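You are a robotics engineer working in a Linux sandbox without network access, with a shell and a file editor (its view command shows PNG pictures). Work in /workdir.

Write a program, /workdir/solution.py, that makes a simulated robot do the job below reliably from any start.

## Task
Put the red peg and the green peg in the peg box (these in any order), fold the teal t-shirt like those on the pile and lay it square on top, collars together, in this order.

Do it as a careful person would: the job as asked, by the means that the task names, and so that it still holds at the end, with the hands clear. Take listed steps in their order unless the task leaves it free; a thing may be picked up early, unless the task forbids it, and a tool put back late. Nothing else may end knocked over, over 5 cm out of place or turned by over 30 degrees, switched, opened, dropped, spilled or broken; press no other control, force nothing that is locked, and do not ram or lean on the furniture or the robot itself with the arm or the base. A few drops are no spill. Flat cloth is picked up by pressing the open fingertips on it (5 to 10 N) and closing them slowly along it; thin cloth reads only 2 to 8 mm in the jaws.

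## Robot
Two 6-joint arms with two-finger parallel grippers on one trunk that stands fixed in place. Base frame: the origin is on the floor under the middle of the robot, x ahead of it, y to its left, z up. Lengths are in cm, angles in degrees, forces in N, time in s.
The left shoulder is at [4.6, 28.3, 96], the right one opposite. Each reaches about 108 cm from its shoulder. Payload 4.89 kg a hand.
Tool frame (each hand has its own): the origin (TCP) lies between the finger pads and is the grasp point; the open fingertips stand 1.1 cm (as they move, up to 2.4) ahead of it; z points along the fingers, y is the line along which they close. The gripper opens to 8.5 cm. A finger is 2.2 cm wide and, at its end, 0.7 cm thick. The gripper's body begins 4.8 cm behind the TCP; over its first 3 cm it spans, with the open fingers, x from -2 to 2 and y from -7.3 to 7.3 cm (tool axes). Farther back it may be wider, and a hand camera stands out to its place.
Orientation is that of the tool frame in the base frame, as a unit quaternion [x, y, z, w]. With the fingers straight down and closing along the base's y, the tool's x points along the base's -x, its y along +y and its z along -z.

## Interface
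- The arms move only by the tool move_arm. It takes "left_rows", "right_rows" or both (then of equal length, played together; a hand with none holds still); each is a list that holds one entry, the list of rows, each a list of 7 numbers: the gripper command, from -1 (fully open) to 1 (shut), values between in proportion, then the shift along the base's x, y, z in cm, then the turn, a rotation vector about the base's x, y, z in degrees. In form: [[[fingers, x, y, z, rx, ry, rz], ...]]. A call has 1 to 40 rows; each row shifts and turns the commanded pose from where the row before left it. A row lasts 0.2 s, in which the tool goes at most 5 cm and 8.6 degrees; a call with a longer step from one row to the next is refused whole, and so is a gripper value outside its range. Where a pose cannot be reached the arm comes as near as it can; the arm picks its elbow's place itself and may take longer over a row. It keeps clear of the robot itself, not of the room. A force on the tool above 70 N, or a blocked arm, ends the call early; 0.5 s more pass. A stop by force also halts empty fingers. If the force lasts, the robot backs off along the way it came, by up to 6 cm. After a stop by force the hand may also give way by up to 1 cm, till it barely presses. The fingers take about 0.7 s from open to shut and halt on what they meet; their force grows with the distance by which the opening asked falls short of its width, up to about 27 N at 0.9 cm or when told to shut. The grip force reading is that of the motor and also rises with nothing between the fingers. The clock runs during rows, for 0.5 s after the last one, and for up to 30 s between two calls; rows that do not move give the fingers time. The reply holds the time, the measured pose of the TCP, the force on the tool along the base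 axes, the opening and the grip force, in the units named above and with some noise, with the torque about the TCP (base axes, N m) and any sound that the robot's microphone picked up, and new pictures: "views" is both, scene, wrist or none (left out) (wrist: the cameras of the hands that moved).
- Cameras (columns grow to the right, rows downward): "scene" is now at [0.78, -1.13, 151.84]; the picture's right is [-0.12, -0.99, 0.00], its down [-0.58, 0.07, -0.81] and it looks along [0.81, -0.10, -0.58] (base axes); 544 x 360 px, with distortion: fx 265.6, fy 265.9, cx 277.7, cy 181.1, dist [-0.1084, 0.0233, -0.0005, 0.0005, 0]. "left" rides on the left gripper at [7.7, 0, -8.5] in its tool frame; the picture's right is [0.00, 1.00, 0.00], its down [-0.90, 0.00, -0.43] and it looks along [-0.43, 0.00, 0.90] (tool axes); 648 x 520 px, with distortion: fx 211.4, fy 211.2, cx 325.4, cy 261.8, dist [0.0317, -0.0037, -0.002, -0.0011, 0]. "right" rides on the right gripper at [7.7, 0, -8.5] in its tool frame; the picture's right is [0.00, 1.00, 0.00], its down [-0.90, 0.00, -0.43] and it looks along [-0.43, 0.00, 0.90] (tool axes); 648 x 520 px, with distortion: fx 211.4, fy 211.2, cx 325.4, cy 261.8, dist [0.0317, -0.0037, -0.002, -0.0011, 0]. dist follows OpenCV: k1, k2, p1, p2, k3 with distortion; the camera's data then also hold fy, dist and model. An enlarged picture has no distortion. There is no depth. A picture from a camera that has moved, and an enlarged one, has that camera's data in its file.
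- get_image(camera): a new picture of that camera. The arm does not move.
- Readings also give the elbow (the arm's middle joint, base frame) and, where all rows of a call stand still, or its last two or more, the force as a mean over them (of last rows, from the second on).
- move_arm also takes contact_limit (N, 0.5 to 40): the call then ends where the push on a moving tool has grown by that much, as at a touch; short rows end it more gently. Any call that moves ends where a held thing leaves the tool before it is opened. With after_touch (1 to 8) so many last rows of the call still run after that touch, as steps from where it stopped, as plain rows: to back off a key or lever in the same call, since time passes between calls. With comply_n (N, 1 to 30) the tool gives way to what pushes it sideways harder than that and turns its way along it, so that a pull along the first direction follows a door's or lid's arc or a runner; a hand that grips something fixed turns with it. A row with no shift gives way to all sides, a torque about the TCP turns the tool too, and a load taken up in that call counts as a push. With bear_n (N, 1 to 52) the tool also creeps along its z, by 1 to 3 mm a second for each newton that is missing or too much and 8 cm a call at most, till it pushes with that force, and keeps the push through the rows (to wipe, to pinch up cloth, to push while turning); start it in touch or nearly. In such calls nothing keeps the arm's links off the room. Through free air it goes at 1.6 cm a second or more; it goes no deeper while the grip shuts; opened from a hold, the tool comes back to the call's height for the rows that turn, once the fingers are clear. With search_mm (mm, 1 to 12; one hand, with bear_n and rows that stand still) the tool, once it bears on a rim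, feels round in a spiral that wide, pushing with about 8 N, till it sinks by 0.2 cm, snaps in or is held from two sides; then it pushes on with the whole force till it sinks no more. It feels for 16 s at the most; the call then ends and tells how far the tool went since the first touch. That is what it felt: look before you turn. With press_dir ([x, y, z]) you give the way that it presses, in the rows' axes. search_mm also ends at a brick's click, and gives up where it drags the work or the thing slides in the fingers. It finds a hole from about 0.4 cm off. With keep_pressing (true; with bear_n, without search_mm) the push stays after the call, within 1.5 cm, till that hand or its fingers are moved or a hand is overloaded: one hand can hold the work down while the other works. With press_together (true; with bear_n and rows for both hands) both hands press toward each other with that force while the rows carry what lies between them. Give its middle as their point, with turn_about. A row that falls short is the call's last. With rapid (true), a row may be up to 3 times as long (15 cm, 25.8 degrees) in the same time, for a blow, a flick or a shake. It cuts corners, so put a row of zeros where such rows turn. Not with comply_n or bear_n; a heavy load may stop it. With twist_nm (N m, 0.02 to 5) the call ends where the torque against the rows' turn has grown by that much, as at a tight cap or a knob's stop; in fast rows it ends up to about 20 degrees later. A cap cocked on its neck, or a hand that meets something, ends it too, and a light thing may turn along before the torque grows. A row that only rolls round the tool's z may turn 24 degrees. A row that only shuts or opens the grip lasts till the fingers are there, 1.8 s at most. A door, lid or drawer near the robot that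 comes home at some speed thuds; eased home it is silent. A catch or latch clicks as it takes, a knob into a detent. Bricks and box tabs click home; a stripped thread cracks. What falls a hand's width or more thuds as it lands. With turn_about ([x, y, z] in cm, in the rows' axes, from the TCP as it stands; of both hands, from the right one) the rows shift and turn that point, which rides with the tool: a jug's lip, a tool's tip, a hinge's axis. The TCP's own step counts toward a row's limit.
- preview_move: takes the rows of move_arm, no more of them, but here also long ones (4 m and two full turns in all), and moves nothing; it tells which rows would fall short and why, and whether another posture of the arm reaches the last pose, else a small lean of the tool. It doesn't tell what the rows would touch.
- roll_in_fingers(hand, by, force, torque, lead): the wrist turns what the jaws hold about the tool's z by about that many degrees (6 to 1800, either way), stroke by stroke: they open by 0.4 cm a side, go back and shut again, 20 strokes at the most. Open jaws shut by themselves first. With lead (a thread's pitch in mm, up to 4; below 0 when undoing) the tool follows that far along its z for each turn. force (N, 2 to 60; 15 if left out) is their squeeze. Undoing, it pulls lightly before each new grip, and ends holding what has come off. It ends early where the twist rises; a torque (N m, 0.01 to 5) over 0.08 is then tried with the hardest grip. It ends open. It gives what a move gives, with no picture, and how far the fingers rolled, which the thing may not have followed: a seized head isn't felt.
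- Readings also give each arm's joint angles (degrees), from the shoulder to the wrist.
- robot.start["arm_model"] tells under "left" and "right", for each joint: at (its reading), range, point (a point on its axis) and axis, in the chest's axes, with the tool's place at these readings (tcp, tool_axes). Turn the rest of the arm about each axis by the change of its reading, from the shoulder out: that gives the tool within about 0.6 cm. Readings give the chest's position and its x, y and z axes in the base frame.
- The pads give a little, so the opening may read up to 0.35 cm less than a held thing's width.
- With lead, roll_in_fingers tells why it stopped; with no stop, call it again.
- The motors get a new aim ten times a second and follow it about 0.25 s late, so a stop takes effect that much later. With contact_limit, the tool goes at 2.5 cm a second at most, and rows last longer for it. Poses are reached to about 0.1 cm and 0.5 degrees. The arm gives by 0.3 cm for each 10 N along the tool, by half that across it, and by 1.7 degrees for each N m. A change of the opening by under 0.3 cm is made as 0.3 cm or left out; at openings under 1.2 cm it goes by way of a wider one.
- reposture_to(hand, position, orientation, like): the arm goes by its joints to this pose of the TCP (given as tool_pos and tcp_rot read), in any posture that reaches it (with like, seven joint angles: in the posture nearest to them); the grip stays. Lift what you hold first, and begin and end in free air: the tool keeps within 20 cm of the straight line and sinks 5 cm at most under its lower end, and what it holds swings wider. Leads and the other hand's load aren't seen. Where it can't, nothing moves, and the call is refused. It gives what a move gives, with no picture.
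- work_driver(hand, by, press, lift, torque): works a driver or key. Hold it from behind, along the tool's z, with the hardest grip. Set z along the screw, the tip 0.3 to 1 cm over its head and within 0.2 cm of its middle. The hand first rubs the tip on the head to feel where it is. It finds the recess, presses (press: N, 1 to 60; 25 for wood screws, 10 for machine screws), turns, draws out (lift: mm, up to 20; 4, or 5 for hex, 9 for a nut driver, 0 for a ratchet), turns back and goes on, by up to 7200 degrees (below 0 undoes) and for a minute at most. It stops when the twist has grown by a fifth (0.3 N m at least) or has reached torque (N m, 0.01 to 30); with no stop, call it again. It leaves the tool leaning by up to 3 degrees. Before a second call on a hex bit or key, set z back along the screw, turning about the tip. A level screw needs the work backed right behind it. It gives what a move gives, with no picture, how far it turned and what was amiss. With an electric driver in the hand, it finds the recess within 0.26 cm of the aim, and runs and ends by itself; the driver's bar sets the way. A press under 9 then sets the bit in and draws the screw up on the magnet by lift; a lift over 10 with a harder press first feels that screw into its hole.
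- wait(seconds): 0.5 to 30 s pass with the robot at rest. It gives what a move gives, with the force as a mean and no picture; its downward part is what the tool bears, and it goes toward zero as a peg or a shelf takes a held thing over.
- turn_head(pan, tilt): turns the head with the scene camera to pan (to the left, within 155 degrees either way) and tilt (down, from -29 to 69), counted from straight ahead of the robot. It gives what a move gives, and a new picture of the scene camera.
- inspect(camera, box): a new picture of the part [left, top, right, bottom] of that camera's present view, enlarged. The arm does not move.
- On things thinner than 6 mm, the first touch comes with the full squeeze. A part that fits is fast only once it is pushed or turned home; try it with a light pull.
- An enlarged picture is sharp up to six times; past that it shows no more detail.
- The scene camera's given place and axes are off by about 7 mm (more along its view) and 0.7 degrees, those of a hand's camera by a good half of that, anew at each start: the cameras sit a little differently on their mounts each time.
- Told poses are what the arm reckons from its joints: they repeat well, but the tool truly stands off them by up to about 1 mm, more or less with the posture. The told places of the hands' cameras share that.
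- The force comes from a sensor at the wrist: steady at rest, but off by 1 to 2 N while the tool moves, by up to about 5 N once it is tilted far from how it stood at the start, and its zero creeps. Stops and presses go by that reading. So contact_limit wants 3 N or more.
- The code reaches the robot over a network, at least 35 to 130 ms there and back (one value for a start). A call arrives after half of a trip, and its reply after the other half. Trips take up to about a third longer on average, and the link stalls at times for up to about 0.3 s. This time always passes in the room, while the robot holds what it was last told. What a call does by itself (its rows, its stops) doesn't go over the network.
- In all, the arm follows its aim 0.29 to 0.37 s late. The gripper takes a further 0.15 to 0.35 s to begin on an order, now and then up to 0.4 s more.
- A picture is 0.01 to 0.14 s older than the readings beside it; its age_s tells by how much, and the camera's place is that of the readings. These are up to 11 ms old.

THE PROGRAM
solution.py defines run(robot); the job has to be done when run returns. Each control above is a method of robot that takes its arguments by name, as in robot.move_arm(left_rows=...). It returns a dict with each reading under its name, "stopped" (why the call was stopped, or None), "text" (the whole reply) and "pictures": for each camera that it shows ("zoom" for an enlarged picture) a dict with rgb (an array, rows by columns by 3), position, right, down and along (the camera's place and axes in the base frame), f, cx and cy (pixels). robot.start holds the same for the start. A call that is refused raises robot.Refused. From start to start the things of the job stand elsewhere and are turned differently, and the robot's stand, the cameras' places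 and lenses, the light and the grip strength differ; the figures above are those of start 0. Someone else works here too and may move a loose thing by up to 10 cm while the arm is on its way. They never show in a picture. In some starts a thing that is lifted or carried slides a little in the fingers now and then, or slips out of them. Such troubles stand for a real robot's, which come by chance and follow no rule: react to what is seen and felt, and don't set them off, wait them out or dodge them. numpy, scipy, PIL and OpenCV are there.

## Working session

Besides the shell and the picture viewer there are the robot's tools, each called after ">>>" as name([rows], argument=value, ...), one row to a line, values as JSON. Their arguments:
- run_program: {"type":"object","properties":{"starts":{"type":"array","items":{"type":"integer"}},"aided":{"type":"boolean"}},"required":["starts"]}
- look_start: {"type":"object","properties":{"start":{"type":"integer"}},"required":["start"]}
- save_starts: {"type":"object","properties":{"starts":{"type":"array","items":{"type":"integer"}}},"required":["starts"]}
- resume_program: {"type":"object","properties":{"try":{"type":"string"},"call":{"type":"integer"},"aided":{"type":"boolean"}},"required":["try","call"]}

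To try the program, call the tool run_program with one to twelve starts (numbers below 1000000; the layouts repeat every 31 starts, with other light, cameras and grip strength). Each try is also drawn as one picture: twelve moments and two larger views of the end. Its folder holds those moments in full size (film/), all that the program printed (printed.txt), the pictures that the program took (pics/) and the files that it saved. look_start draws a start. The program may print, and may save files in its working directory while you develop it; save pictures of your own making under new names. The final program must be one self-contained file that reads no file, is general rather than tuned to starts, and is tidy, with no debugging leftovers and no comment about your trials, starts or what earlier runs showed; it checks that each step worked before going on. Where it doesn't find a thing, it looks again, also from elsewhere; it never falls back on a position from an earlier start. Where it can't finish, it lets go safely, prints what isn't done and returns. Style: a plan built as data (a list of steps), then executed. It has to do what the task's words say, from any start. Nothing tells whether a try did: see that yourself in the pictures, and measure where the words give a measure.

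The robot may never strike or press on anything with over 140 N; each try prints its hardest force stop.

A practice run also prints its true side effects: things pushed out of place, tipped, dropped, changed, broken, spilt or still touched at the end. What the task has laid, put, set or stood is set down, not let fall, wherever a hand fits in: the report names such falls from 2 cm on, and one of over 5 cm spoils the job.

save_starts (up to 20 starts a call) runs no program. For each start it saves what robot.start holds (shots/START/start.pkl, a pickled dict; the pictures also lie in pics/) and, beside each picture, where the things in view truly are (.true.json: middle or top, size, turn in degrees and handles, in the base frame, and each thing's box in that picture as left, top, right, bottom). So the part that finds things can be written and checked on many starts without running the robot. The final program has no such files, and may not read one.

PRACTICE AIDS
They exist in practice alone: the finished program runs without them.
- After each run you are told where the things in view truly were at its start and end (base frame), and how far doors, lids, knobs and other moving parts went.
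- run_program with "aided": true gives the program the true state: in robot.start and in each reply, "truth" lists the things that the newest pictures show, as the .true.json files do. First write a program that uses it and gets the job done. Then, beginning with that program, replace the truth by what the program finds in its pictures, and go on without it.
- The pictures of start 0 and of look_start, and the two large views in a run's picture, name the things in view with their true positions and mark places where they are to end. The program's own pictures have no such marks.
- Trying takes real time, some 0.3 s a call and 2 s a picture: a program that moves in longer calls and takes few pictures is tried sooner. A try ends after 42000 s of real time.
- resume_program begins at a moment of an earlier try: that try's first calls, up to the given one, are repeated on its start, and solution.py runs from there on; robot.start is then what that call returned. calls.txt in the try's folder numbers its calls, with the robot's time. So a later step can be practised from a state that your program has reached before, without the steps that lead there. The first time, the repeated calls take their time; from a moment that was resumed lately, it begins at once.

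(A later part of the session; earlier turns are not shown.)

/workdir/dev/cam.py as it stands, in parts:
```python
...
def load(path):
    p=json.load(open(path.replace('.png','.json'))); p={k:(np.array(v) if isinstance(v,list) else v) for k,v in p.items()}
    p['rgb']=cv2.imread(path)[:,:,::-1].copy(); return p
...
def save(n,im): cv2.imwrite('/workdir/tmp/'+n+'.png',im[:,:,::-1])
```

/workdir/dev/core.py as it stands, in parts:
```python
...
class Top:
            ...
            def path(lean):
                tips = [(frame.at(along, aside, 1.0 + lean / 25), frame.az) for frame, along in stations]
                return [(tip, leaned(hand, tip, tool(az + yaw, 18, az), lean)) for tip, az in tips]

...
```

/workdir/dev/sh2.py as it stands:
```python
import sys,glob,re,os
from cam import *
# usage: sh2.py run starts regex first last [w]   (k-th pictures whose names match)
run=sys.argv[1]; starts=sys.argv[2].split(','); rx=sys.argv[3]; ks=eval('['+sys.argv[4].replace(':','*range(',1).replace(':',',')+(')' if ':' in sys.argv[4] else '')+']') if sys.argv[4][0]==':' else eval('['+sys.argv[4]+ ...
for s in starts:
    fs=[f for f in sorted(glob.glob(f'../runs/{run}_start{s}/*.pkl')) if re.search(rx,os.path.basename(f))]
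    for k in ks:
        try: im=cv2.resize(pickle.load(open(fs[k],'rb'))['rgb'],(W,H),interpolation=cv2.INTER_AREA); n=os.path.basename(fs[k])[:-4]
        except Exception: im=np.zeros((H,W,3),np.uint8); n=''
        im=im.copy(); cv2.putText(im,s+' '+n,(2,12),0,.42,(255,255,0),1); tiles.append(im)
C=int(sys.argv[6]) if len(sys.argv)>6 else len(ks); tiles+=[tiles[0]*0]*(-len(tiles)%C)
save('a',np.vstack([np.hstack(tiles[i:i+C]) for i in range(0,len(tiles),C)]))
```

>>> run_program(starts=[7,8,10,12,17,40], aided=true)

```text
start 7: the program ran to its end; ended at 424 s after 268 calls; force stops 0; side effects: eid pile was pushed out of place; picture: runs/017_start7/film.png
truly, at the start (base frame, cm): red peg middle [87.6, 14.8, 74.8], turned 21.0 degrees; eid pegs top [92.2, 26.1, 74.4], turned -93.0 degrees; green peg middle [79.1, -32.3, 74.8], turned 16.0 degrees; teal t-shirt middle [91.5, -13.8, 76.6], its own corners (two of the hem, then the upper outer ends) [[86.0, -16.1, 74.6], [88.5, -11.5, 74.2], [92.4, -17.2, 74.1], [91.3, 0.8, 74.7]], the middle of its top edge [95.4, -10.0, 74.2], 20% lying open; folded t-shirt middle [89.7, -54.3, 79.2], turned -75.0 degrees; folded t-shirt middle [90.8, -53.7, 77.1], turned -74.0 degrees; folded t-shirt middle [90.1, -53.3, 75.0], turned -76.0 degrees; peg box middle [92.2, 26.1, 75.7], turned -93.0 degrees
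truly, at the end (base frame, cm): red peg middle [91.6, 38.1, 75.2], turned -4.0 degrees; eid pegs top [92.2, 36.1, 74.4], turned -93.0 degrees; green peg middle [92.0, 33.9, 75.1], turned 177.0 degrees; teal t-shirt middle [79.7, -20.1, 81.8], its own corners (two of the hem, then the upper outer ends) [[86.8, -17.7, 80.7], [84.9, -24.3, 80.7], [74.2, -25.3, 80.8], [78.2, -13.7, 81.1]], the middle of its top edge [85.8, -20.8, 80.4], 24% lying open; folded t-shirt middle [74.9, -20.5, 79.2], turned -88.0 degrees; folded t-shirt middle [76.2, -20.4, 77.1], turned -87.0 degrees; folded t-shirt middle [75.4, -20.3, 75.0], turned -89.0 degrees
lay the shirt on the pile: the shirt is not square on the pile
(ignored) measure_packet the fold is not square
lay the shirt on the pile: the shirt is not square on the pile
(ignored) measure_packet the fold is not square
(ignored) measure_packet the fold is not square
lay the shirt on the pile: the shirt is not square on the pile
(ignored) measure_packet the fold is not square
(ignored) measure_packet the fold is not square
lay the shirt on the pile: the shirt is not square on the pile
CRASH SystemError('enough')

start 8: the program ran to its end; ended at 294 s after 185 calls; force stops 0; side effects: none; picture: runs/017_start8/film.png
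truly, at the start (base frame, cm): red peg middle [68.9, 30.8, 74.8], turned 0.0 degrees; eid pegs top [81.6, 40.0, 74.4], turned -83.0 degrees; green peg middle [73.7, -6.2, 74.8], turned -31.0 degrees; teal t-shirt middle [81.5, 6.2, 76.6], its own corners (two of the hem, then the upper outer ends) [[76.0, 3.9, 74.6], [78.5, 8.5, 74.2], [82.4, 2.8, 74.1], [81.4, 20.8, 74.7]], the middle of its top edge [85.4, 10.0, 74.2], 20% lying open; peg box middle [81.6, 40.0, 75.7], turned -83.0 degrees; folded t-shirt middle [78.4, -33.9, 79.2], turned -67.0 degrees; folded t-shirt middle [79.4, -33.7, 77.1], turned -66.0 degrees; folded t-shirt middle [78.7, -33.4, 75.0], turned -68.0 degrees
truly, at the end (base frame, cm): red peg middle [81.1, 42.0, 75.2], turned 7.0 degrees; eid pegs top [81.6, 40.0, 74.4], turned -83.0 degrees; green peg middle [81.4, 38.0, 75.2], turned 7.0 degrees; teal t-shirt middle [77.2, -33.8, 81.6], its own corners (two of the hem, then the upper outer ends) [[84.8, -29.9, 81.7], [87.8, -34.9, 81.6], [75.5, -35.3, 80.7], [70.6, -26.2, 81.8]], the middle of its top edge [86.8, -28.5, 80.4], 28% lying open
lay the shirt on the pile: the hands missed a layer
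Done.

start 10: the program ran to its end; ended at 327 s after 186 calls; force stops 0; side effects: none; picture: runs/017_start10/film.png
truly, at the start (base frame, cm): red peg middle [79.5, 36.9, 74.8], turned 18.0 degrees; eid pegs top [92.7, 39.5, 74.4], turned -71.0 degrees; green peg middle [73.9, -6.3, 74.8], turned -46.0 degrees; teal t-shirt middle [86.5, 11.2, 76.6], its own corners (two of the hem, then the upper outer ends) [[81.0, 8.9, 74.6], [83.5, 13.5, 74.2], [87.4, 7.8, 74.1], [86.4, 25.8, 74.7]], the middle of its top edge [90.4, 15.0, 74.2], 20% lying open
truly, at the end (base frame, cm): eid pegs top [92.7, 39.5, 74.4], turned -71.0 degrees; teal t-shirt middle [92.9, -17.3, 81.4], its own corners (two of the hem, then the upper outer ends) [[103.1, -12.4, 81.0], [106.2, -22.7, 81.1], [92.3, -17.7, 80.7], [87.9, -6.2, 79.2]], the middle of its top edge [104.3, -14.3, 80.8], 29% lying open
Done.

start 12: the program ran to its end; ended at 419 s after 244 calls; force stops 0; side effects: eid pile was pushed out of place; eid tee is still touched; picture: runs/017_start12/film.png
truly, at the start (base frame, cm): red peg middle [72.5, 48.9, 74.8], turned 19.0 degrees; eid pegs top [92.6, 48.0, 74.4], turned -74.0 degrees; green peg middle [73.7, -1.1, 74.8], turned -6.0 degrees; teal t-shirt middle [86.5, 21.2, 76.6], its own corners (two of the hem, then the upper outer ends) [[81.0, 18.9, 74.6], [83.5, 23.5, 74.2], [87.4, 17.8, 74.1], [86.4, 35.8, 74.7]], the middle of its top edge [90.5, 25.0, 74.2], 20% lying open
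truly, at the end (base frame, cm): red peg middle [91.7, 49.7, 75.2], turned 17.0 degrees; eid pegs top [92.6, 48.0, 74.4], turned -74.0 degrees; green peg middle [92.8, 45.8, 75.2], turned 16.0 degrees; teal t-shirt middle [84.9, -22.5, 80.8], its own corners (two of the hem, then the upper outer ends) [[88.3, -21.3, 76.8], [91.1, -25.4, 74.7], [84.0, -25.9, 82.3], [83.5, -11.4, 81.0]], the middle of its top edge [87.0, -21.9, 79.7], 18% lying open; folded t-shirt middle [75.3, -21.5, 77.1], turned -99.0 degrees; folded t-shirt middle [74.2, -21.2, 79.2], turned -97.0 degrees; folded t-shirt middle [74.2, -20.8, 75.0], turned -103.0 degrees
bring the pile within reach: the pile does not slide
(ignored) measure_packet the fold is not square
lay the shirt on the pile: the shirt is not square on the pile
(ignored) measure_packet the fold is not square
lay the shirt on the pile: the hands missed a layer
(ignored) measure_packet the fold is not square
lay the shirt on the pile: the hands missed a layer
(ignored) measure_packet the fold is not square
lay the shirt on the pile: the hands missed a layer
CRASH SystemError('enough')

start 17: the program ran to its end; ended at 313 s after 184 calls; force stops 0; side effects: none; picture: runs/017_start17/film.png
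truly, at the start (base frame, cm): red peg middle [64.3, 28.1, 74.8], turned 48.0 degrees; eid pegs top [81.6, 51.6, 74.4], turned -126.0 degrees; green peg middle [67.3, 2.4, 74.8], turned -29.0 degrees; teal t-shirt middle [81.5, 16.2, 76.6], its own corners (two of the hem, then the upper outer ends) [[76.0, 13.9, 74.6], [78.5, 18.5, 74.2], [82.4, 12.8, 74.1], [81.4, 30.8, 74.7]], the middle of its top edge [85.5, 20.0, 74.2], 20% lying open; folded t-shirt middle [81.2, -20.0, 79.2], turned -103.0 degrees; folded t-shirt middle [82.1, -21.1, 77.1], turned -102.0 degrees; folded t-shirt middle [81.6, -20.3, 75.0], turned -105.0 degrees
truly, at the end (base frame, cm): red peg middle [82.4, 53.4, 75.2], turned -36.0 degrees; eid pegs top [81.6, 51.6, 74.4], turned -126.0 degrees; green peg middle [80.4, 50.2, 75.2], turned -37.0 degrees; teal t-shirt middle [80.5, -19.8, 81.6], its own corners (two of the hem, then the upper outer ends) [[91.3, -20.0, 81.0], [91.5, -25.6, 81.5], [75.7, -27.4, 81.3], [81.1, -13.0, 81.0]], the middle of its top edge [92.3, -22.7, 80.6], 27% lying open
Done.

start 40: the program ran to its end; ended at 332 s after 187 calls; force stops 0; side effects: none; picture: runs/017_start40/film.png
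truly, at the start (base frame, cm): red peg middle [76.0, 34.3, 74.8], turned 20.0 degrees; eid pegs top [87.2, 51.2, 74.4], turned -85.0 degrees; green peg middle [78.8, -6.4, 74.8], turned -3.0 degrees; teal t-shirt middle [91.5, 16.2, 76.6], its own corners (two of the hem, then the upper outer ends) [[86.0, 13.9, 74.6], [88.5, 18.5, 74.2], [92.4, 12.8, 74.1], [91.4, 30.8, 74.7]], the middle of its top edge [95.5, 20.0, 74.2], 20% lying open
truly, at the end (base frame, cm): red peg middle [86.7, 53.1, 75.2], turned 5.0 degrees; eid pegs top [87.2, 51.2, 74.4], turned -85.0 degrees; green peg middle [87.2, 49.2, 75.2], turned 7.0 degrees; teal t-shirt middle [98.5, -12.2, 81.5], its own corners (two of the hem, then the upper outer ends) [[107.6, -12.6, 81.4], [107.5, -19.0, 80.7], [95.8, -12.6, 81.2], [97.9, -1.7, 81.1]], the middle of its top edge [109.1, -14.2, 80.7], 27% lying open
Done.
```

```bash
cd /workdir/dev; rm -f ../tmp/a.png; python3 sh2.py 017 7,8,10,12,17,40 'measure_packet|track_pile' 0,1,2,3,4,5,6 260; for s in 7 8 10 12 17 40; do echo == $s; grep -h "turn_over.pinch n\|stack.pinch n\|  packet\|layer_left [TF]\|PRINT" ../runs/017_start$s/log.txt | cut -c1-160; done
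```

```text
== 7
115 turn_over.pinch n8 t181.9 r1859 l[75.9,12.5,77.9] F[1.0,0.0,-2.0] o0.36 r[80.9,-17.8,77.8] F[1.0,-0.0,-0.0] o0.28  
   packet (R([83.2,4.5],-0,23.3x21.0),0.50)
   packet (R([83.3,4.5],0,23.2x21.0),0.41)
197 stack.pinch n10 t333.3 r6070 l[89.9,11.6,78.6] F[1.0,-0.0,-1.0] o0.73 r[90.0,-3.1,78.5] F[2.0,1.0,-0.0] o0.64  
   layer_left False
   packet (R([77.1,-20.5],-3,22.6x21.0),0.90)
PRINT lay the shirt on the pile: the shirt is not square on the pile
   packet (R([77.0,-20.5],-4,22.8x21.1),0.93)
216 stack.pinch n11 t358.6 r7333 l[83.1,-12.7,84.8] F[0.0,-2.0,-3.0] o0.81 r[82.2,-27.9,84.8] F[1.0,0.0,-0.0] o0.73  
   layer_left False
   packet (R([77.4,-19.8],-9,21.6x21.5),0.85)
PRINT (ignored) measure_packet the fold is not square
PRINT lay the shirt on the pile: the shirt is not square on the pile
   packet (R([77.4,-19.7],-9,21.6x21.5),0.95)
PRINT (ignored) measure_packet the fold is not square
235 stack.pinch n12 t383.4 r8617 l[82.8,-12.2,84.8] F[-0.0,-2.0,-2.0] o0.84 r[80.5,-27.7,84.6] F[1.0,1.0,0.0] o0.87  
   layer_left False
   packet (R([79.0,-20.0],-6,20.3x21.8),0.99)
PRINT (ignored) measure_packet the fold is not square
PRINT lay the shirt on the pile: the shirt is not square on the pile
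   packet (R([79.0,-20.1],-7,20.3x21.8),1.06)
PRINT (ignored) measure_packet the fold is not square
254 stack.pinch n12 t409.1 r9849 l[83.2,-12.2,84.7] F[1.0,-1.0,-1.0] o0.81 r[81.3,-27.9,84.7] F[1.0,0.0,0.0] o1.09  
   layer_left False
   packet (R([79.4,-20.3],-1,19.2x22.9),0.52)
PRINT (ignored) measure_packet the fold is not square
PRINT lay the shirt on the pile: the shirt is not square on the pile
== 8
77 turn_over.pinch n8 t118.7 r1567 l[67.4,13.0,77.9] F[0.0,0.0,-0.0] o0.37 r[73.6,-17.1,77.8] F[-0.0,0.0,-0.0] o0.31  
   packet (R([73.9,6.6],-2,23.3x21.5),1.13)
   packet (R([73.7,6.6],-2,23.3x21.6),1.16)
144 stack.pinch n10 t237.6 r5034 l[80.3,13.4,78.7] F[-0.0,-0.0,0.0] o0.37 r[79.8,-0.8,78.6] F[-0.0,1.0,-1.0] o0.65  
   layer_left True
PRINT lay the shirt on the pile: the hands missed a layer
   packet (R([76.0,6.6],-2,22.5x22.1),0.92)
160 stack.pinch n11 t258.1 r5858 l[81.4,13.8,78.7] F[0.0,0.0,-0.0] o0.41 r[81.0,-1.4,78.5] F[-0.0,2.0,-1.0] o0.71  
   layer_left False
   packet (R([69.7,-20.3],6,23.0x22.6),1.21)
PRINT Done.
== 10
88 turn_over.pinch n8 t137.7 r1704 l[71.0,9.4,77.8] F[1.0,0.0,0.0] o0.36 r[75.4,-21.0,77.9] F[0.0,1.0,-0.0] o0.28  
   packet (R([77.6,1.5],-3,22.5x23.4),1.11)
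   packet (R([77.6,1.5],-3,22.6x23.3),1.04)
161 stack.pinch n10 t289.4 r6285 l[84.3,8.4,78.7] F[1.0,-0.0,0.0] o0.56 r[83.5,-6.7,78.6] F[-0.0,-0.0,-1.0] o0.69  
   layer_left False
   packet (R([73.3,-26.3],2,23.1x22.5),0.68)
PRINT Done.
== 12
86 turn_over.pinch n8 t138.6 r1854 l[68.1,17.0,77.8] F[-0.0,1.0,-1.0] o0.48 r[70.3,-13.7,77.8] F[0.0,-0.0,0.0] o0.32  
   packet (R([78.2,3.9],1,23.2x22.0),0.57)
PRINT bring the pile within reach: the pile does not slide
   packet (R([78.3,3.8],1,23.2x22.0),0.68)
181 stack.pinch n10 t336.0 r7071 l[84.7,11.3,78.7] F[-1.0,-0.0,-1.0] o0.65 r[84.9,-3.9,78.6] F[-1.0,0.0,2.0] o0.65  
   layer_left False
   packet (R([78.2,-24.3],3,18.8x21.9),2.21)
PRINT (ignored) measure_packet the fold is not square
PRINT lay the shirt on the pile: the shirt is not square on the pile
   packet (R([78.3,-24.3],3,19.2x22.0),1.84)
PRINT (ignored) measure_packet the fold is not square
200 stack.pinch n11 t363.5 r8519 l[81.2,-15.8,84.8] F[-1.0,-1.0,-1.0] o1.08 r[81.9,-31.4,84.7] F[-0.0,0.0,1.0] o0.40  
   layer_left True
PRINT lay the shirt on the pile: the hands missed a layer
   packet (R([80.8,-24.1],-4,17.0x23.0),1.08)
PRINT (ignored) measure_packet the fold is not square
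217 stack.pinch n12 t387.8 r9888 l[82.5,-15.7,84.9] F[-0.0,-1.0,-2.0] o1.08 r[81.5,-31.6,84.6] F[1.0,1.0,1.0] o0.89  
   layer_left True
PRINT lay the shirt on the pile: the hands missed a layer
   packet (R([84.4,-23.6],-10,14.5x22.1),0.71)
PRINT (ignored) measure_packet the fold is not square
234 stack.pinch n12 t411.6 r11912 l[85.5,-14.9,84.4] F[0.0,-0.0,0.0] o0.76 r[83.3,-31.0,84.4] F[-0.0,0.0,1.0] o0.65  
   layer_left True
PRINT lay the shirt on the pile: the hands missed a layer
== 17
87 turn_over.pinch n8 t134.5 r1611 l[62.6,19.4,77.9] F[-0.0,-0.0,0.0] o0.40 r[64.6,-11.3,77.9] F[0.0,1.0,-0.0] o0.35  
   packet (R([73.3,8.0],-3,23.0x21.0),0.56)
   packet (R([73.4,8.0],-3,23.2x20.8),0.59)
159 stack.pinch n10 t274.9 r5732 l[80.2,14.9,78.8] F[-0.0,0.0,-0.0] o0.56 r[79.4,0.2,78.7] F[-1.0,-0.0,-1.0] o0.72  
   layer_left False
   packet (R([69.1,-17.9],1,23.2x21.0),0.53)
PRINT Done.
== 40
90 turn_over.pinch n8 t144.9 r1639 l[72.3,16.9,77.8] F[0.0,0.0,-1.0] o0.32 r[74.6,-14.0,77.9] F[-0.0,-0.0,0.0] o0.32  
   packet (R([84.3,4.8],4,22.8x21.3),0.86)
   packet (R([84.4,4.7],3,22.8x21.3),0.86)
162 stack.pinch n10 t293.3 r6060 l[89.9,12.1,78.6] F[-0.0,0.0,0.0] o0.72 r[90.8,-3.1,78.6] F[-1.0,-2.0,-0.0] o0.68  
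   layer_left False
   packet (R([76.6,-21.8],2,23.1x21.2),1.23)
PRINT Done.
```

View /workdir/tmp/a.png

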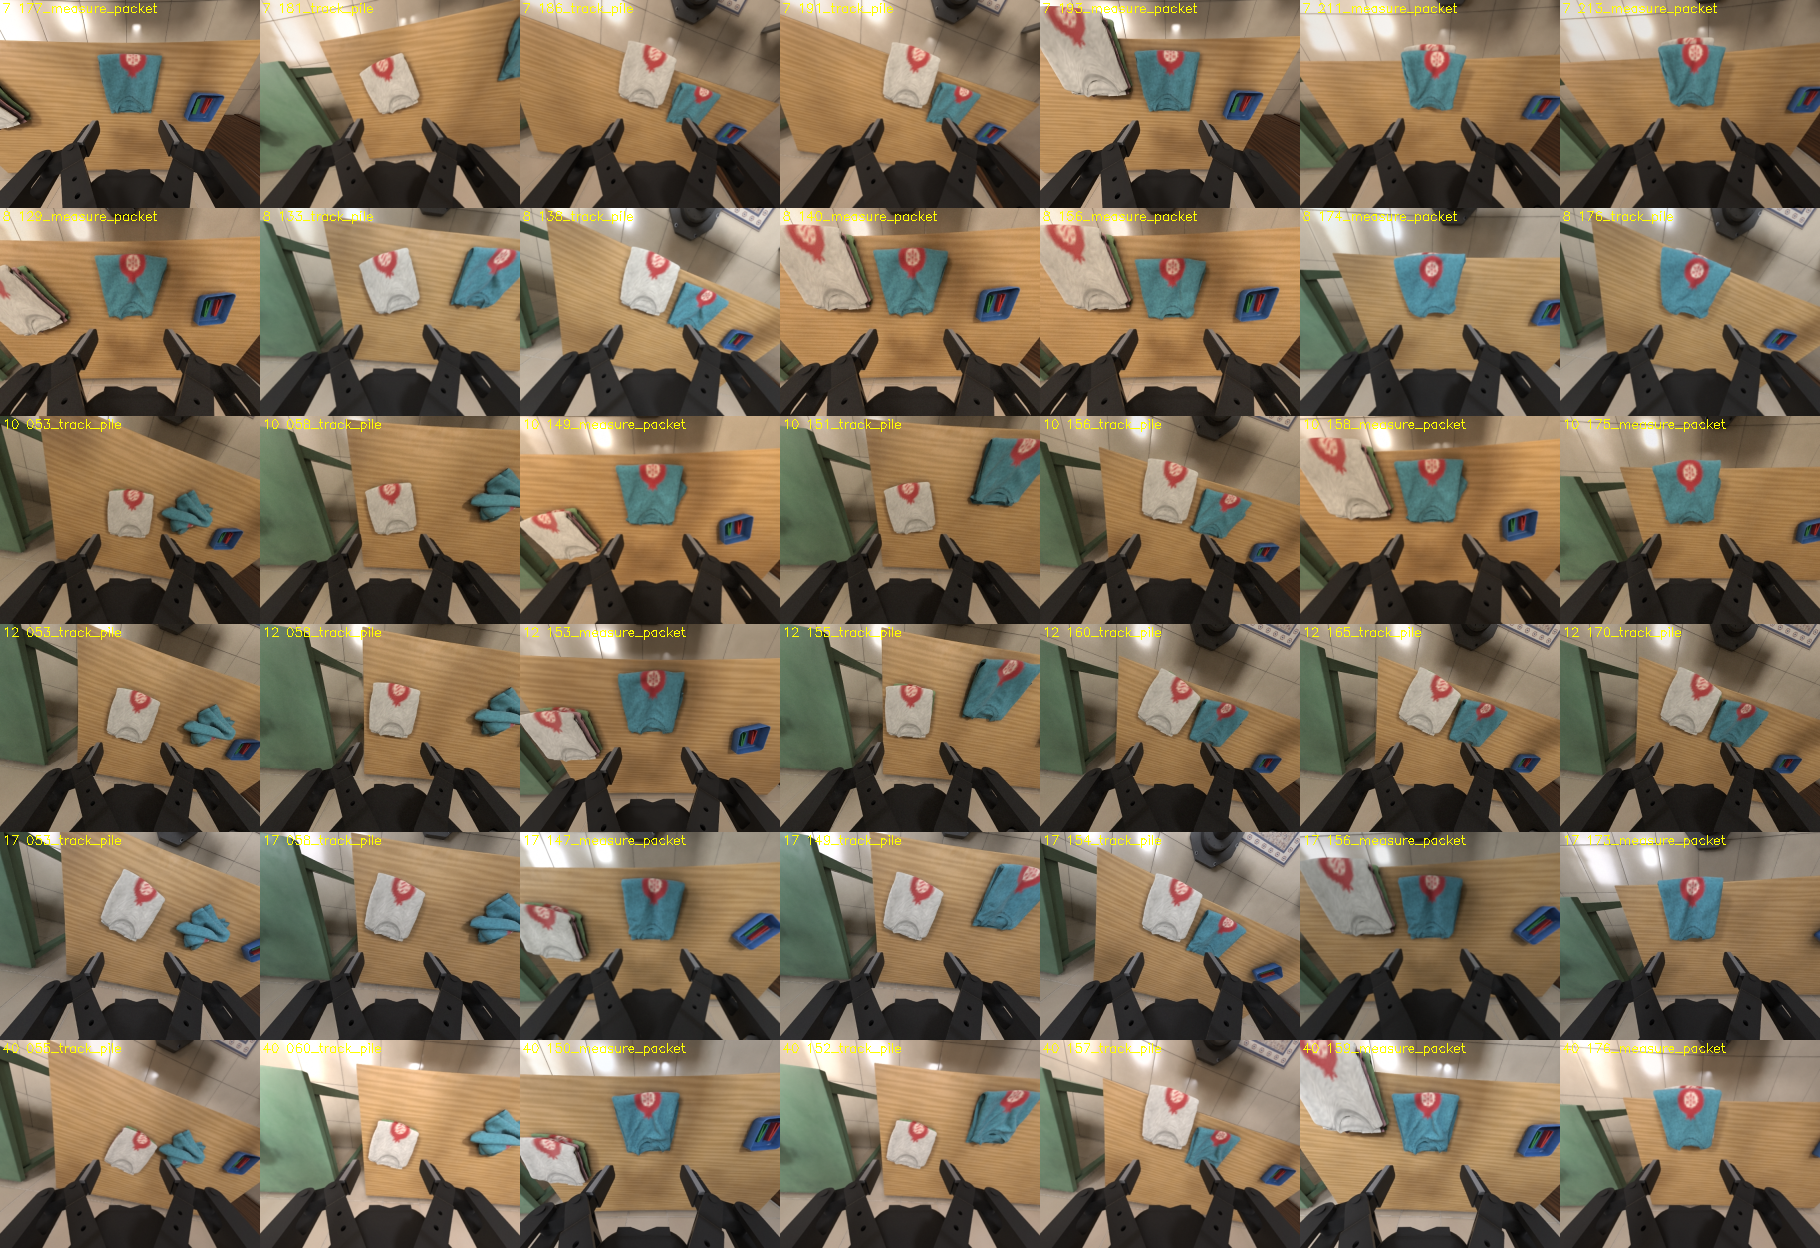

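```bash
cd /workdir/dev; cat tv2.py; for s in 7 12; do echo == $s; sed -n '/STEP bring the pile/,/PRINT lay/p' ../runs/017_start$s/log.txt | cut -c1-230; done
```

```text
import sys,glob,re,os
from cam import *
# usage: tv2.py run starts regex idx u0 u1 v0 v1 scale [cols] [z]  (top views in the lane's frame)
run=sys.argv[1]; starts=sys.argv[2].split(','); rx=sys.argv[3]; ks=eval('['+sys.argv[4]+']'); u0,u1,v0,v1,S=map(float,sys.argv[5:10]); S=int(S); tiles=[]
Z=float(sys.argv[11]) if len(sys.argv)>11 else 74.6
for s in starts:
    d=f'../runs/{run}_start{s}'; m=re.search(r'lane F\(\[([-\d.]+),([-\d.]+)\]',open(d+'/log.txt').read()); x,y=round(float(m[1])),round(float(m[2])); b=(x+u0,x+u1,y+v0,y+v1)
    fs=[f for f in sorted(glob.glob(d+'/*.pkl')) if re.search(rx,os.path.basename(f))]
    for k in ks:
        try:
            im=top(pickle.load(open(fs[k],'rb')),*b,s=S,z=Z).copy(); n=os.path.basename(fs[k])[:-4]; im=np.clip(im*(150/np.percentile(im,60)*.8),0,255).astype(np.uint8)
            for u in range(int(np.ceil(u0/5)*5),int(u1),5):
                for v in range(int(np.ceil(v0/5)*5),int(v1),5): cv2.circle(im,(int((v1-v)*S),int((u1-u)*S)),1+(u==0 or v==0),(255,255,255),-1)
        except Exception as e: im=np.zeros((int((u1-u0)*S),int((v1-v0)*S),3),np.uint8); n=''
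        cv2.putText(im,s+' '+n,(2,12),0,.42,(0,0,0),1); tiles.append(im)
C=int(sys.argv[10]) if len(sys.argv)>10 else len(ks); tiles+=[tiles[0]*0]*(-len(tiles)%C)
save('a',np.vstack([np.hstack(tiles[i:i+C]) for i in range(0,len(tiles),C)]))
== 7
STEP bring the pile within reach call 177
179 PIC 179_find right t0.0 [[92.1,6.0,74.7],[93.4,2.2,75.2],[75.5,0.5,75.3],[81.4,10.7,74.9]] [93.1,4.4,75.7] 78.3 
   see pile R([89.5,-54.4],14,23.0x21.4) err [-0.2,-0.1] -1 tilt 0 z 79.2
181 PIC 181_track_pile right t0.0 [[92.1,6.0,74.7],[93.4,2.2,75.2],[75.5,0.5,75.3],[81.4,10.7,74.9]] [93.1,4.4,75.7] 78.3 
   fit (F([89.4,-54.5],14),0.66)
   track R([89.4,-54.5],14,23.0x21.4) err [-0.3,-0.2] -1 tilt 0 z 79.2
183 slide_pile.touch n12 t307.4 r5603 r[89.2,-54.5,81.6] F[1.0,-0.0,0.0] o8.04 stopped in row 7 (right hand): the force on the tool changed by as much as was asked; the commanded  
   touch 80.18
184 fetch_pile.slide_pile n27 t313.4 r5657 r[74.2,-20.5,81.2] F[2.0,-3.0,6.0] o8.09  
186 PIC 186_track_pile right t0.0 [[92.1,6.0,74.7],[93.4,2.2,75.2],[75.5,0.5,75.3],[81.4,10.7,74.9]] [93.1,4.4,75.7] 78.3 
   fit (F([74.6,-22.4],-2),0.42)
   track R([74.6,-22.4],-2,23.0x21.4) err [-0.5,-0.2] -2 tilt 0 z 79.2
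188 slide_pile.touch n13 t318.8 r5686 r[74.5,-22.5,81.6] F[1.0,-1.0,-0.0] o8.04 stopped in row 7 (right hand): the force on the tool changed by as much as was asked; the commanded  
   touch 80.19
189 fetch_pile.slide_pile n5 t320.4 r5702 r[74.3,-20.6,81.2] F[1.0,-4.0,5.0] o8.09  
191 PIC 191_track_pile right t0.0 [[92.1,6.0,74.7],[93.4,2.2,75.2],[75.5,0.5,75.3],[81.4,10.7,74.9]] [93.1,4.4,75.7] 78.3 
   fit (F([74.5,-20.7],-1),0.42)
   track R([74.5,-20.7],-1,23.0x21.4) err [-0.4,-0.2] -3 tilt 0 z 79.2
STEP lay the shirt on the pile call 191
193 PIC 193_measure_packet left t0.0 [[92.1,6.0,74.7],[93.4,2.2,75.2],[75.5,0.5,75.3],[81.4,10.7,74.9]] [93.1,4.4,75.7] 78.3 [[72.3,-6.4,76.2],[95.4,-4.5,74.3],[95.5,14.2,75.0],[72.0,15.8,74.9]]
   packet (R([83.3,4.5],0,23.2x21.0),0.41)
195 pinch.press n4 t329.6 r5835 l[93.1,11.6,76.7] F[-0.0,-0.0,5.0] o6.55 r[93.2,-2.8,76.7] F[1.0,0.0,3.0] o6.44  
196 pinch.press n2 t330.6 r5897 l[93.1,11.6,76.7] F[-1.0,0.0,5.0] o6.55 r[93.2,-2.8,76.6] F[1.0,1.0,5.0] o6.44  
197 stack.pinch n10 t333.3 r6070 l[89.9,11.6,78.6] F[1.0,-0.0,-1.0] o0.73 r[90.0,-3.1,78.5] F[2.0,1.0,-0.0] o0.64  
200 stack n6 t335.4 r6155 l[82.9,12.0,85.5] F[0.0,-2.0,-1.0] o0.73 r[82.9,-3.4,85.2] F[2.0,2.0,-0.0] o0.64  
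201 ZOOM [[83.9,6.5,83.1],[84.6,-0.3,84.8],[75.5,0.7,75.2],[81.0,10.7,75.0]] [82.8,3.9,85.7] 86.8
202 PIC 202_lying_cloth left t0.0 [[84.0,6.5,83.1],[84.7,-0.3,84.8],[75.5,0.7,75.2],[81.0,10.7,75.0]] [82.8,3.9,85.7] 86.8 
203 PIC 203_lying_cloth right t0.0 [[83.9,6.5,83.1],[84.7,-0.3,84.8],[75.5,0.7,75.2],[81.0,10.7,75.0]] [82.8,3.9,85.7] 86.8 
   layer_left False
204 stack n15 t339.5 r6368 l[61.2,-12.4,104.3] F[0.0,-2.0,-2.0] o0.73 r[61.0,-27.9,104.7] F[2.0,1.0,0.0] o0.64  
205 ZOOM [[62.3,-18.2,102.9],[62.9,-25.0,103.2],[61.1,-25.0,86.6],[61.8,-14.5,93.1]] [61.3,-20.6,104.8] 106.2
206 stack n16 t343.5 r6638 l[82.3,-12.6,84.6] F[-0.0,-2.0,-1.0] o0.73 r[82.2,-28.1,84.8] F[0.0,0.0,1.0] o0.64  
207 ZOOM [[83.8,-18.3,83.1],[84.1,-25.6,83.0],[67.4,-25.3,81.0],[73.7,-14.8,81.1]] [82.4,-20.8,85.0] 86.4
208 stack.release n5 t345.3 r6762 l[84.9,-13.2,83.9] F[-1.0,-0.0,-1.0] o7.08 r[84.7,-28.0,84.1] F[1.0,-0.0,-0.0] o7.00  
209 stack.release n4 t346.8 r6844 l[89.6,-13.1,83.6] F[-1.0,-0.0,1.0] o7.08 r[89.6,-28.1,83.7] F[1.0,-0.0,0.0] o7.00  
211 PIC 211_measure_packet right t0.0 [[87.2,-19.0,80.1],[86.8,-23.9,81.3],[69.4,-24.3,81.0],[76.5,-14.3,81.1]] [87.3,-21.1,80.9] 85.1 [[86.3,-30.2,81.3],[88.3,-11.4,81.8],[67.4,-8.3,82.0],[66.1,-30.9,81.9]]
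   packet (R([77.1,-20.5],-3,22.6x21.0),0.90)
PRINT lay the shirt on the pile: the shirt is not square on the pile
== 12
STEP bring the pile within reach call 153
155 PIC 155_track_pile right t0.0 [[86.6,5.5,75.2],[86.8,0.6,74.6],[75.2,-1.0,74.9],[74.1,14.8,75.2]] [88.7,4.5,74.8] 78.3 
   fit (F([91.1,-32.7],5),0.55)
   track R([91.1,-32.7],5,23.3x21.0) err [-0.1,-0.8] 0 tilt 0 z 79.2
157 slide_pile.touch n13 t296.3 r6487 r[90.9,-32.8,81.6] F[-0.0,1.0,1.0] o8.04 stopped in row 7 (right hand): the force on the tool changed by as much as was asked; the commanded  
   touch 80.22
158 fetch_pile.slide_pile n17 t300.7 r6530 r[73.4,-21.4,81.2] F[3.0,-1.0,7.0] o8.08  
160 PIC 160_track_pile right t0.0 [[86.6,5.5,75.2],[86.8,0.6,74.6],[75.2,-1.0,74.9],[74.1,14.8,75.2]] [88.7,4.5,74.8] 78.3 
   fit (F([75.0,-22.1],-13),0.48)
   track R([75.0,-22.1],-13,23.3x21.0) err [-0.6,-0.3] 1 tilt 0 z 79.2
162 slide_pile.touch n12 t306.2 r6559 r[75.0,-22.0,81.6] F[-1.0,0.0,1.0] o8.04 stopped in row 7 (right hand): the force on the tool changed by as much as was asked; the commanded  
   touch 80.19
163 fetch_pile.slide_pile n5 t308.0 r6575 r[73.3,-21.4,81.2] F[3.0,0.0,6.0] o8.08  
165 PIC 165_track_pile right t0.0 [[86.6,5.5,75.2],[86.8,0.6,74.6],[75.2,-1.0,74.9],[74.1,14.8,75.2]] [88.7,4.5,74.8] 78.3 
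   fit (F([74.5,-21.8],-11),0.45)
   track R([74.5,-21.8],-11,23.3x21.0) err [-0.5,-0.3] 1 tilt 0 z 79.2
167 slide_pile.touch n13 t313.5 r6604 r[74.5,-21.8,81.6] F[-0.0,-0.0,1.0] o8.04 stopped in row 7 (right hand): the force on the tool changed by as much as was asked; the commanded  
   touch 80.19
168 fetch_pile.slide_pile n5 t315.3 r6620 r[73.3,-21.4,81.2] F[2.0,2.0,6.0] o8.08  
170 PIC 170_track_pile right t0.0 [[86.6,5.5,75.2],[86.8,0.6,74.6],[75.2,-1.0,74.9],[74.1,14.8,75.2]] [88.7,4.5,74.8] 78.3 
   fit (F([74.0,-21.6],-8),0.44)
   track R([74.0,-21.6],-8,23.3x21.0) err [-0.6,-0.3] 0 tilt 0 z 79.2
172 slide_pile.touch n12 t320.8 r6649 r[74.0,-21.6,81.6] F[-0.0,0.0,1.0] o8.04 stopped in row 7 (right hand): the force on the tool changed by as much as was asked; the commanded  
   touch 80.17
173 fetch_pile.slide_pile n4 t322.5 r6664 r[73.2,-21.4,81.2] F[2.0,1.0,8.0] o8.08  
PRINT bring the pile within reach: the pile does not slide
STEP bring the pile within reach call 173
175 PIC 175_track_pile right t0.0 [[86.6,5.5,75.2],[86.8,0.6,74.6],[75.2,-1.0,74.9],[74.1,14.8,75.2]] [88.7,4.5,74.8] 78.3 
   fit (F([73.7,-21.6],-5),0.41)
   track R([73.7,-21.6],-5,23.3x21.0) err [-0.6,-0.4] 2 tilt 0 z 79.2
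STEP lay the shirt on the pile call 175
177 PIC 177_measure_packet left t0.0 [[86.6,5.5,75.2],[86.8,0.6,74.6],[75.2,-1.0,74.9],[74.1,14.8,75.2]] [88.7,4.5,74.8] 78.3 [[67.4,-6.8,76.2],[89.9,-4.8,74.2],[89.1,13.8,75.1],[66.8,14.3,76.9]]
   packet (R([78.3,3.8],1,23.2x22.0),0.68)
179 pinch.press n4 t331.3 r6825 l[88.0,11.2,76.8] F[-2.0,0.0,6.0] o6.55 r[88.1,-3.6,76.7] F[0.0,1.0,6.0] o6.53  
180 pinch.press n2 t332.5 r6878 l[88.0,11.2,76.8] F[-2.0,0.0,6.0] o6.55 r[88.1,-3.6,76.7] F[-0.0,0.0,7.0] o6.53  
181 stack.pinch n10 t336.0 r7071 l[84.7,11.3,78.7] F[-1.0,-0.0,-1.0] o0.65 r[84.9,-3.9,78.6] F[-1.0,0.0,2.0] o0.65  
184 stack n6 t338.2 r7293 l[77.7,11.5,85.4] F[-0.0,-1.0,-1.0] o0.60 r[77.9,-4.2,85.4] F[0.0,1.0,1.0] o0.65  
185 ZOOM [[78.6,5.8,82.8],[79.0,-0.2,82.4],[74.4,-1.0,74.9],[74.1,14.8,75.1]] [79.1,3.9,83.3] 86.3
186 PIC 186_lying_cloth left t0.0 [[78.6,5.8,82.8],[79.0,-0.2,82.4],[74.4,-1.0,74.9],[74.1,14.8,75.1]] [79.1,3.9,83.3] 86.3 
187 PIC 187_lying_cloth right t0.0 [[78.6,5.8,82.8],[79.0,-0.2,82.3],[74.4,-1.0,74.9],[74.1,14.8,75.1]] [79.1,3.9,83.3] 86.3 
   layer_left False
188 stack n14 t342.1 r7502 l[61.1,-11.9,104.2] F[-1.0,-2.0,-2.0] o0.60 r[59.6,-28.3,104.5] F[-0.0,1.0,1.0] o0.65  
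189 ZOOM [[61.6,-18.3,102.3],[61.2,-24.4,101.4],[58.8,-25.4,91.3],[61.5,-10.9,89.4]] [61.8,-20.2,102.9] 105.3
190 stack n16 t346.2 r7712 l[82.1,-13.7,84.4] F[-2.0,-2.0,-1.0] o0.65 r[80.6,-30.3,84.7] F[-0.0,2.0,2.0] o0.65  
191 ZOOM [[82.6,-20.2,82.5],[81.5,-26.1,81.5],[70.3,-26.6,81.1],[70.9,-10.8,80.5]] [82.7,-22.2,83.1] 85.6
192 stack.release n5 t348.1 r7787 l[84.6,-14.6,83.8] F[-1.0,-0.0,-2.0] o7.03 r[83.1,-30.3,84.1] F[-1.0,0.0,2.0] o7.03  
193 stack.release n4 t349.7 r7852 l[89.3,-14.9,83.4] F[-2.0,-0.0,-1.0] o7.03 r[88.2,-30.8,83.7] F[-1.0,1.0,1.0] o7.03  
195 PIC 195_measure_packet right t0.0 [[87.8,-20.1,79.6],[88.3,-25.2,75.8],[78.3,-29.1,81.1],[74.8,-13.3,80.5]] [89.2,-21.3,76.8] 84.5 [[71.7,-36.2,81.8],[89.7,-30.8,74.9],[89.8,-13.2,80.1],[68.3,-15.4,82.9]]
   packet (R([78.2,-24.3],3,18.8x21.9),2.21)
PRINT (ignored) measure_packet the fold is not square
PRINT lay the shirt on the pile: the shirt is not square on the pile
```

View /workdir/runs/017_start8/film.png

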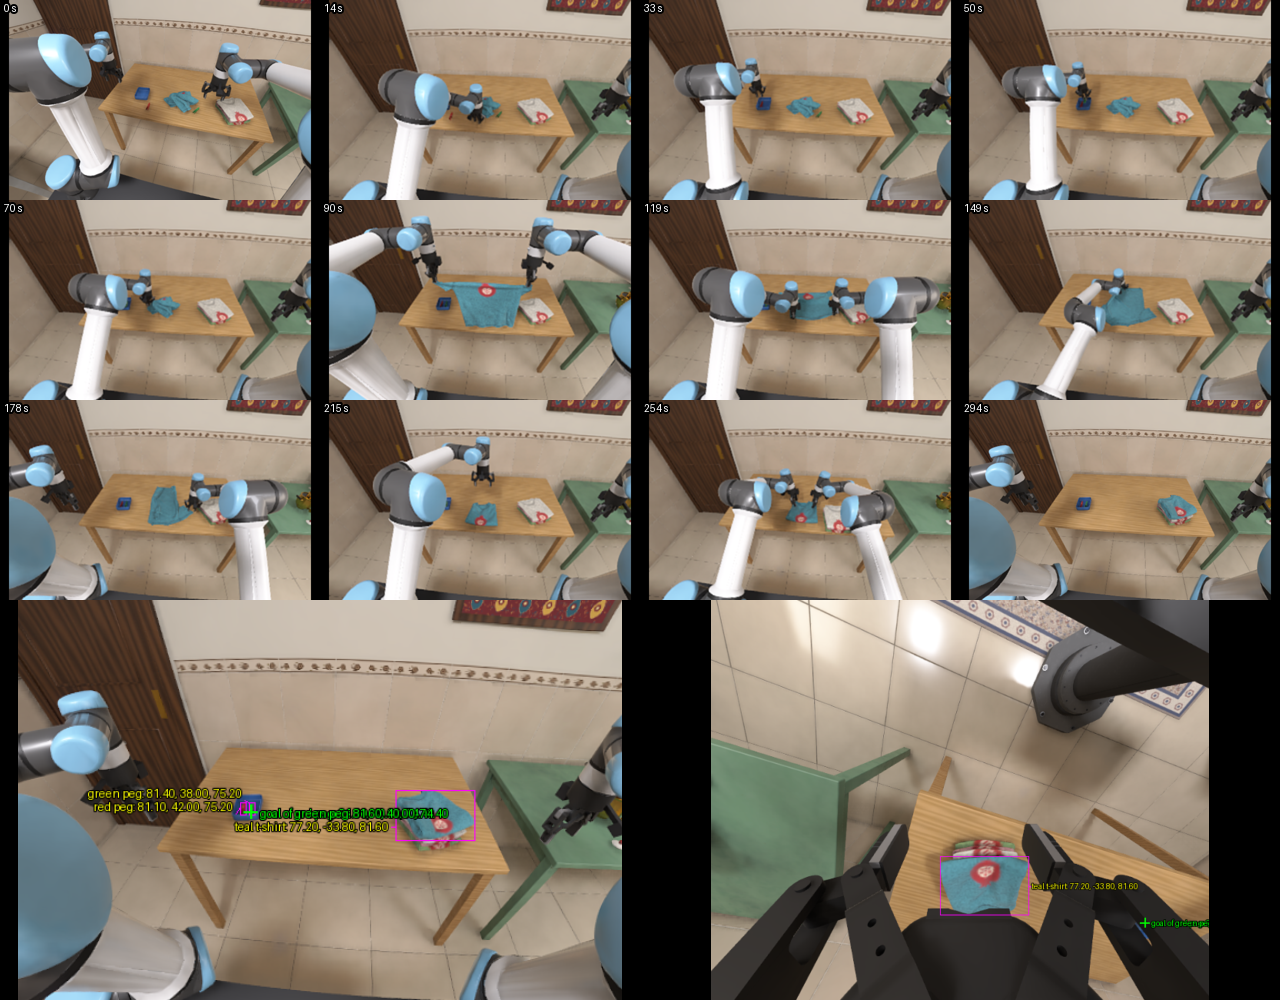

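```bash
cd /workdir/dev; rm -f ../tmp/a.png; python3 - <<'E'
import glob,re,os
from cam import *
rows=[]
for s,lo in ((7,193),(12,177),(40,159),(10,158),(17,156),(8,156)):
    fs=[f for f in sorted(glob.glob(f'../runs/017_start{s}/*.pkl')) if lo<=int(os.path.basename(f)[:3])<=lo+18 and re.search('z_stack|measure',f)]
    t=[]
    for f in fs[:5]:
        im=pickle.load(open(f,'rb'))['rgb']; h,w=im.shape[:2]
        if 'measure' in f: im=im[60:340,150:500]
        else: im=im[int(h*.15):int(h*.9),int(w*.15):int(w*.9)]
        im=cv2.resize(im,(375,300),interpolation=cv2.INTER_AREA).copy(); cv2.putText(im,f'{s} '+os.path.basename(f)[:-4],(2,12),0,.42,(255,255,0),1); t.append(im)
    t+=[t[0]*0]*(5-len(t)); rows.append(np.hstack(t))
save('a',np.vstack(rows))
E
```

```text
(no output)
```

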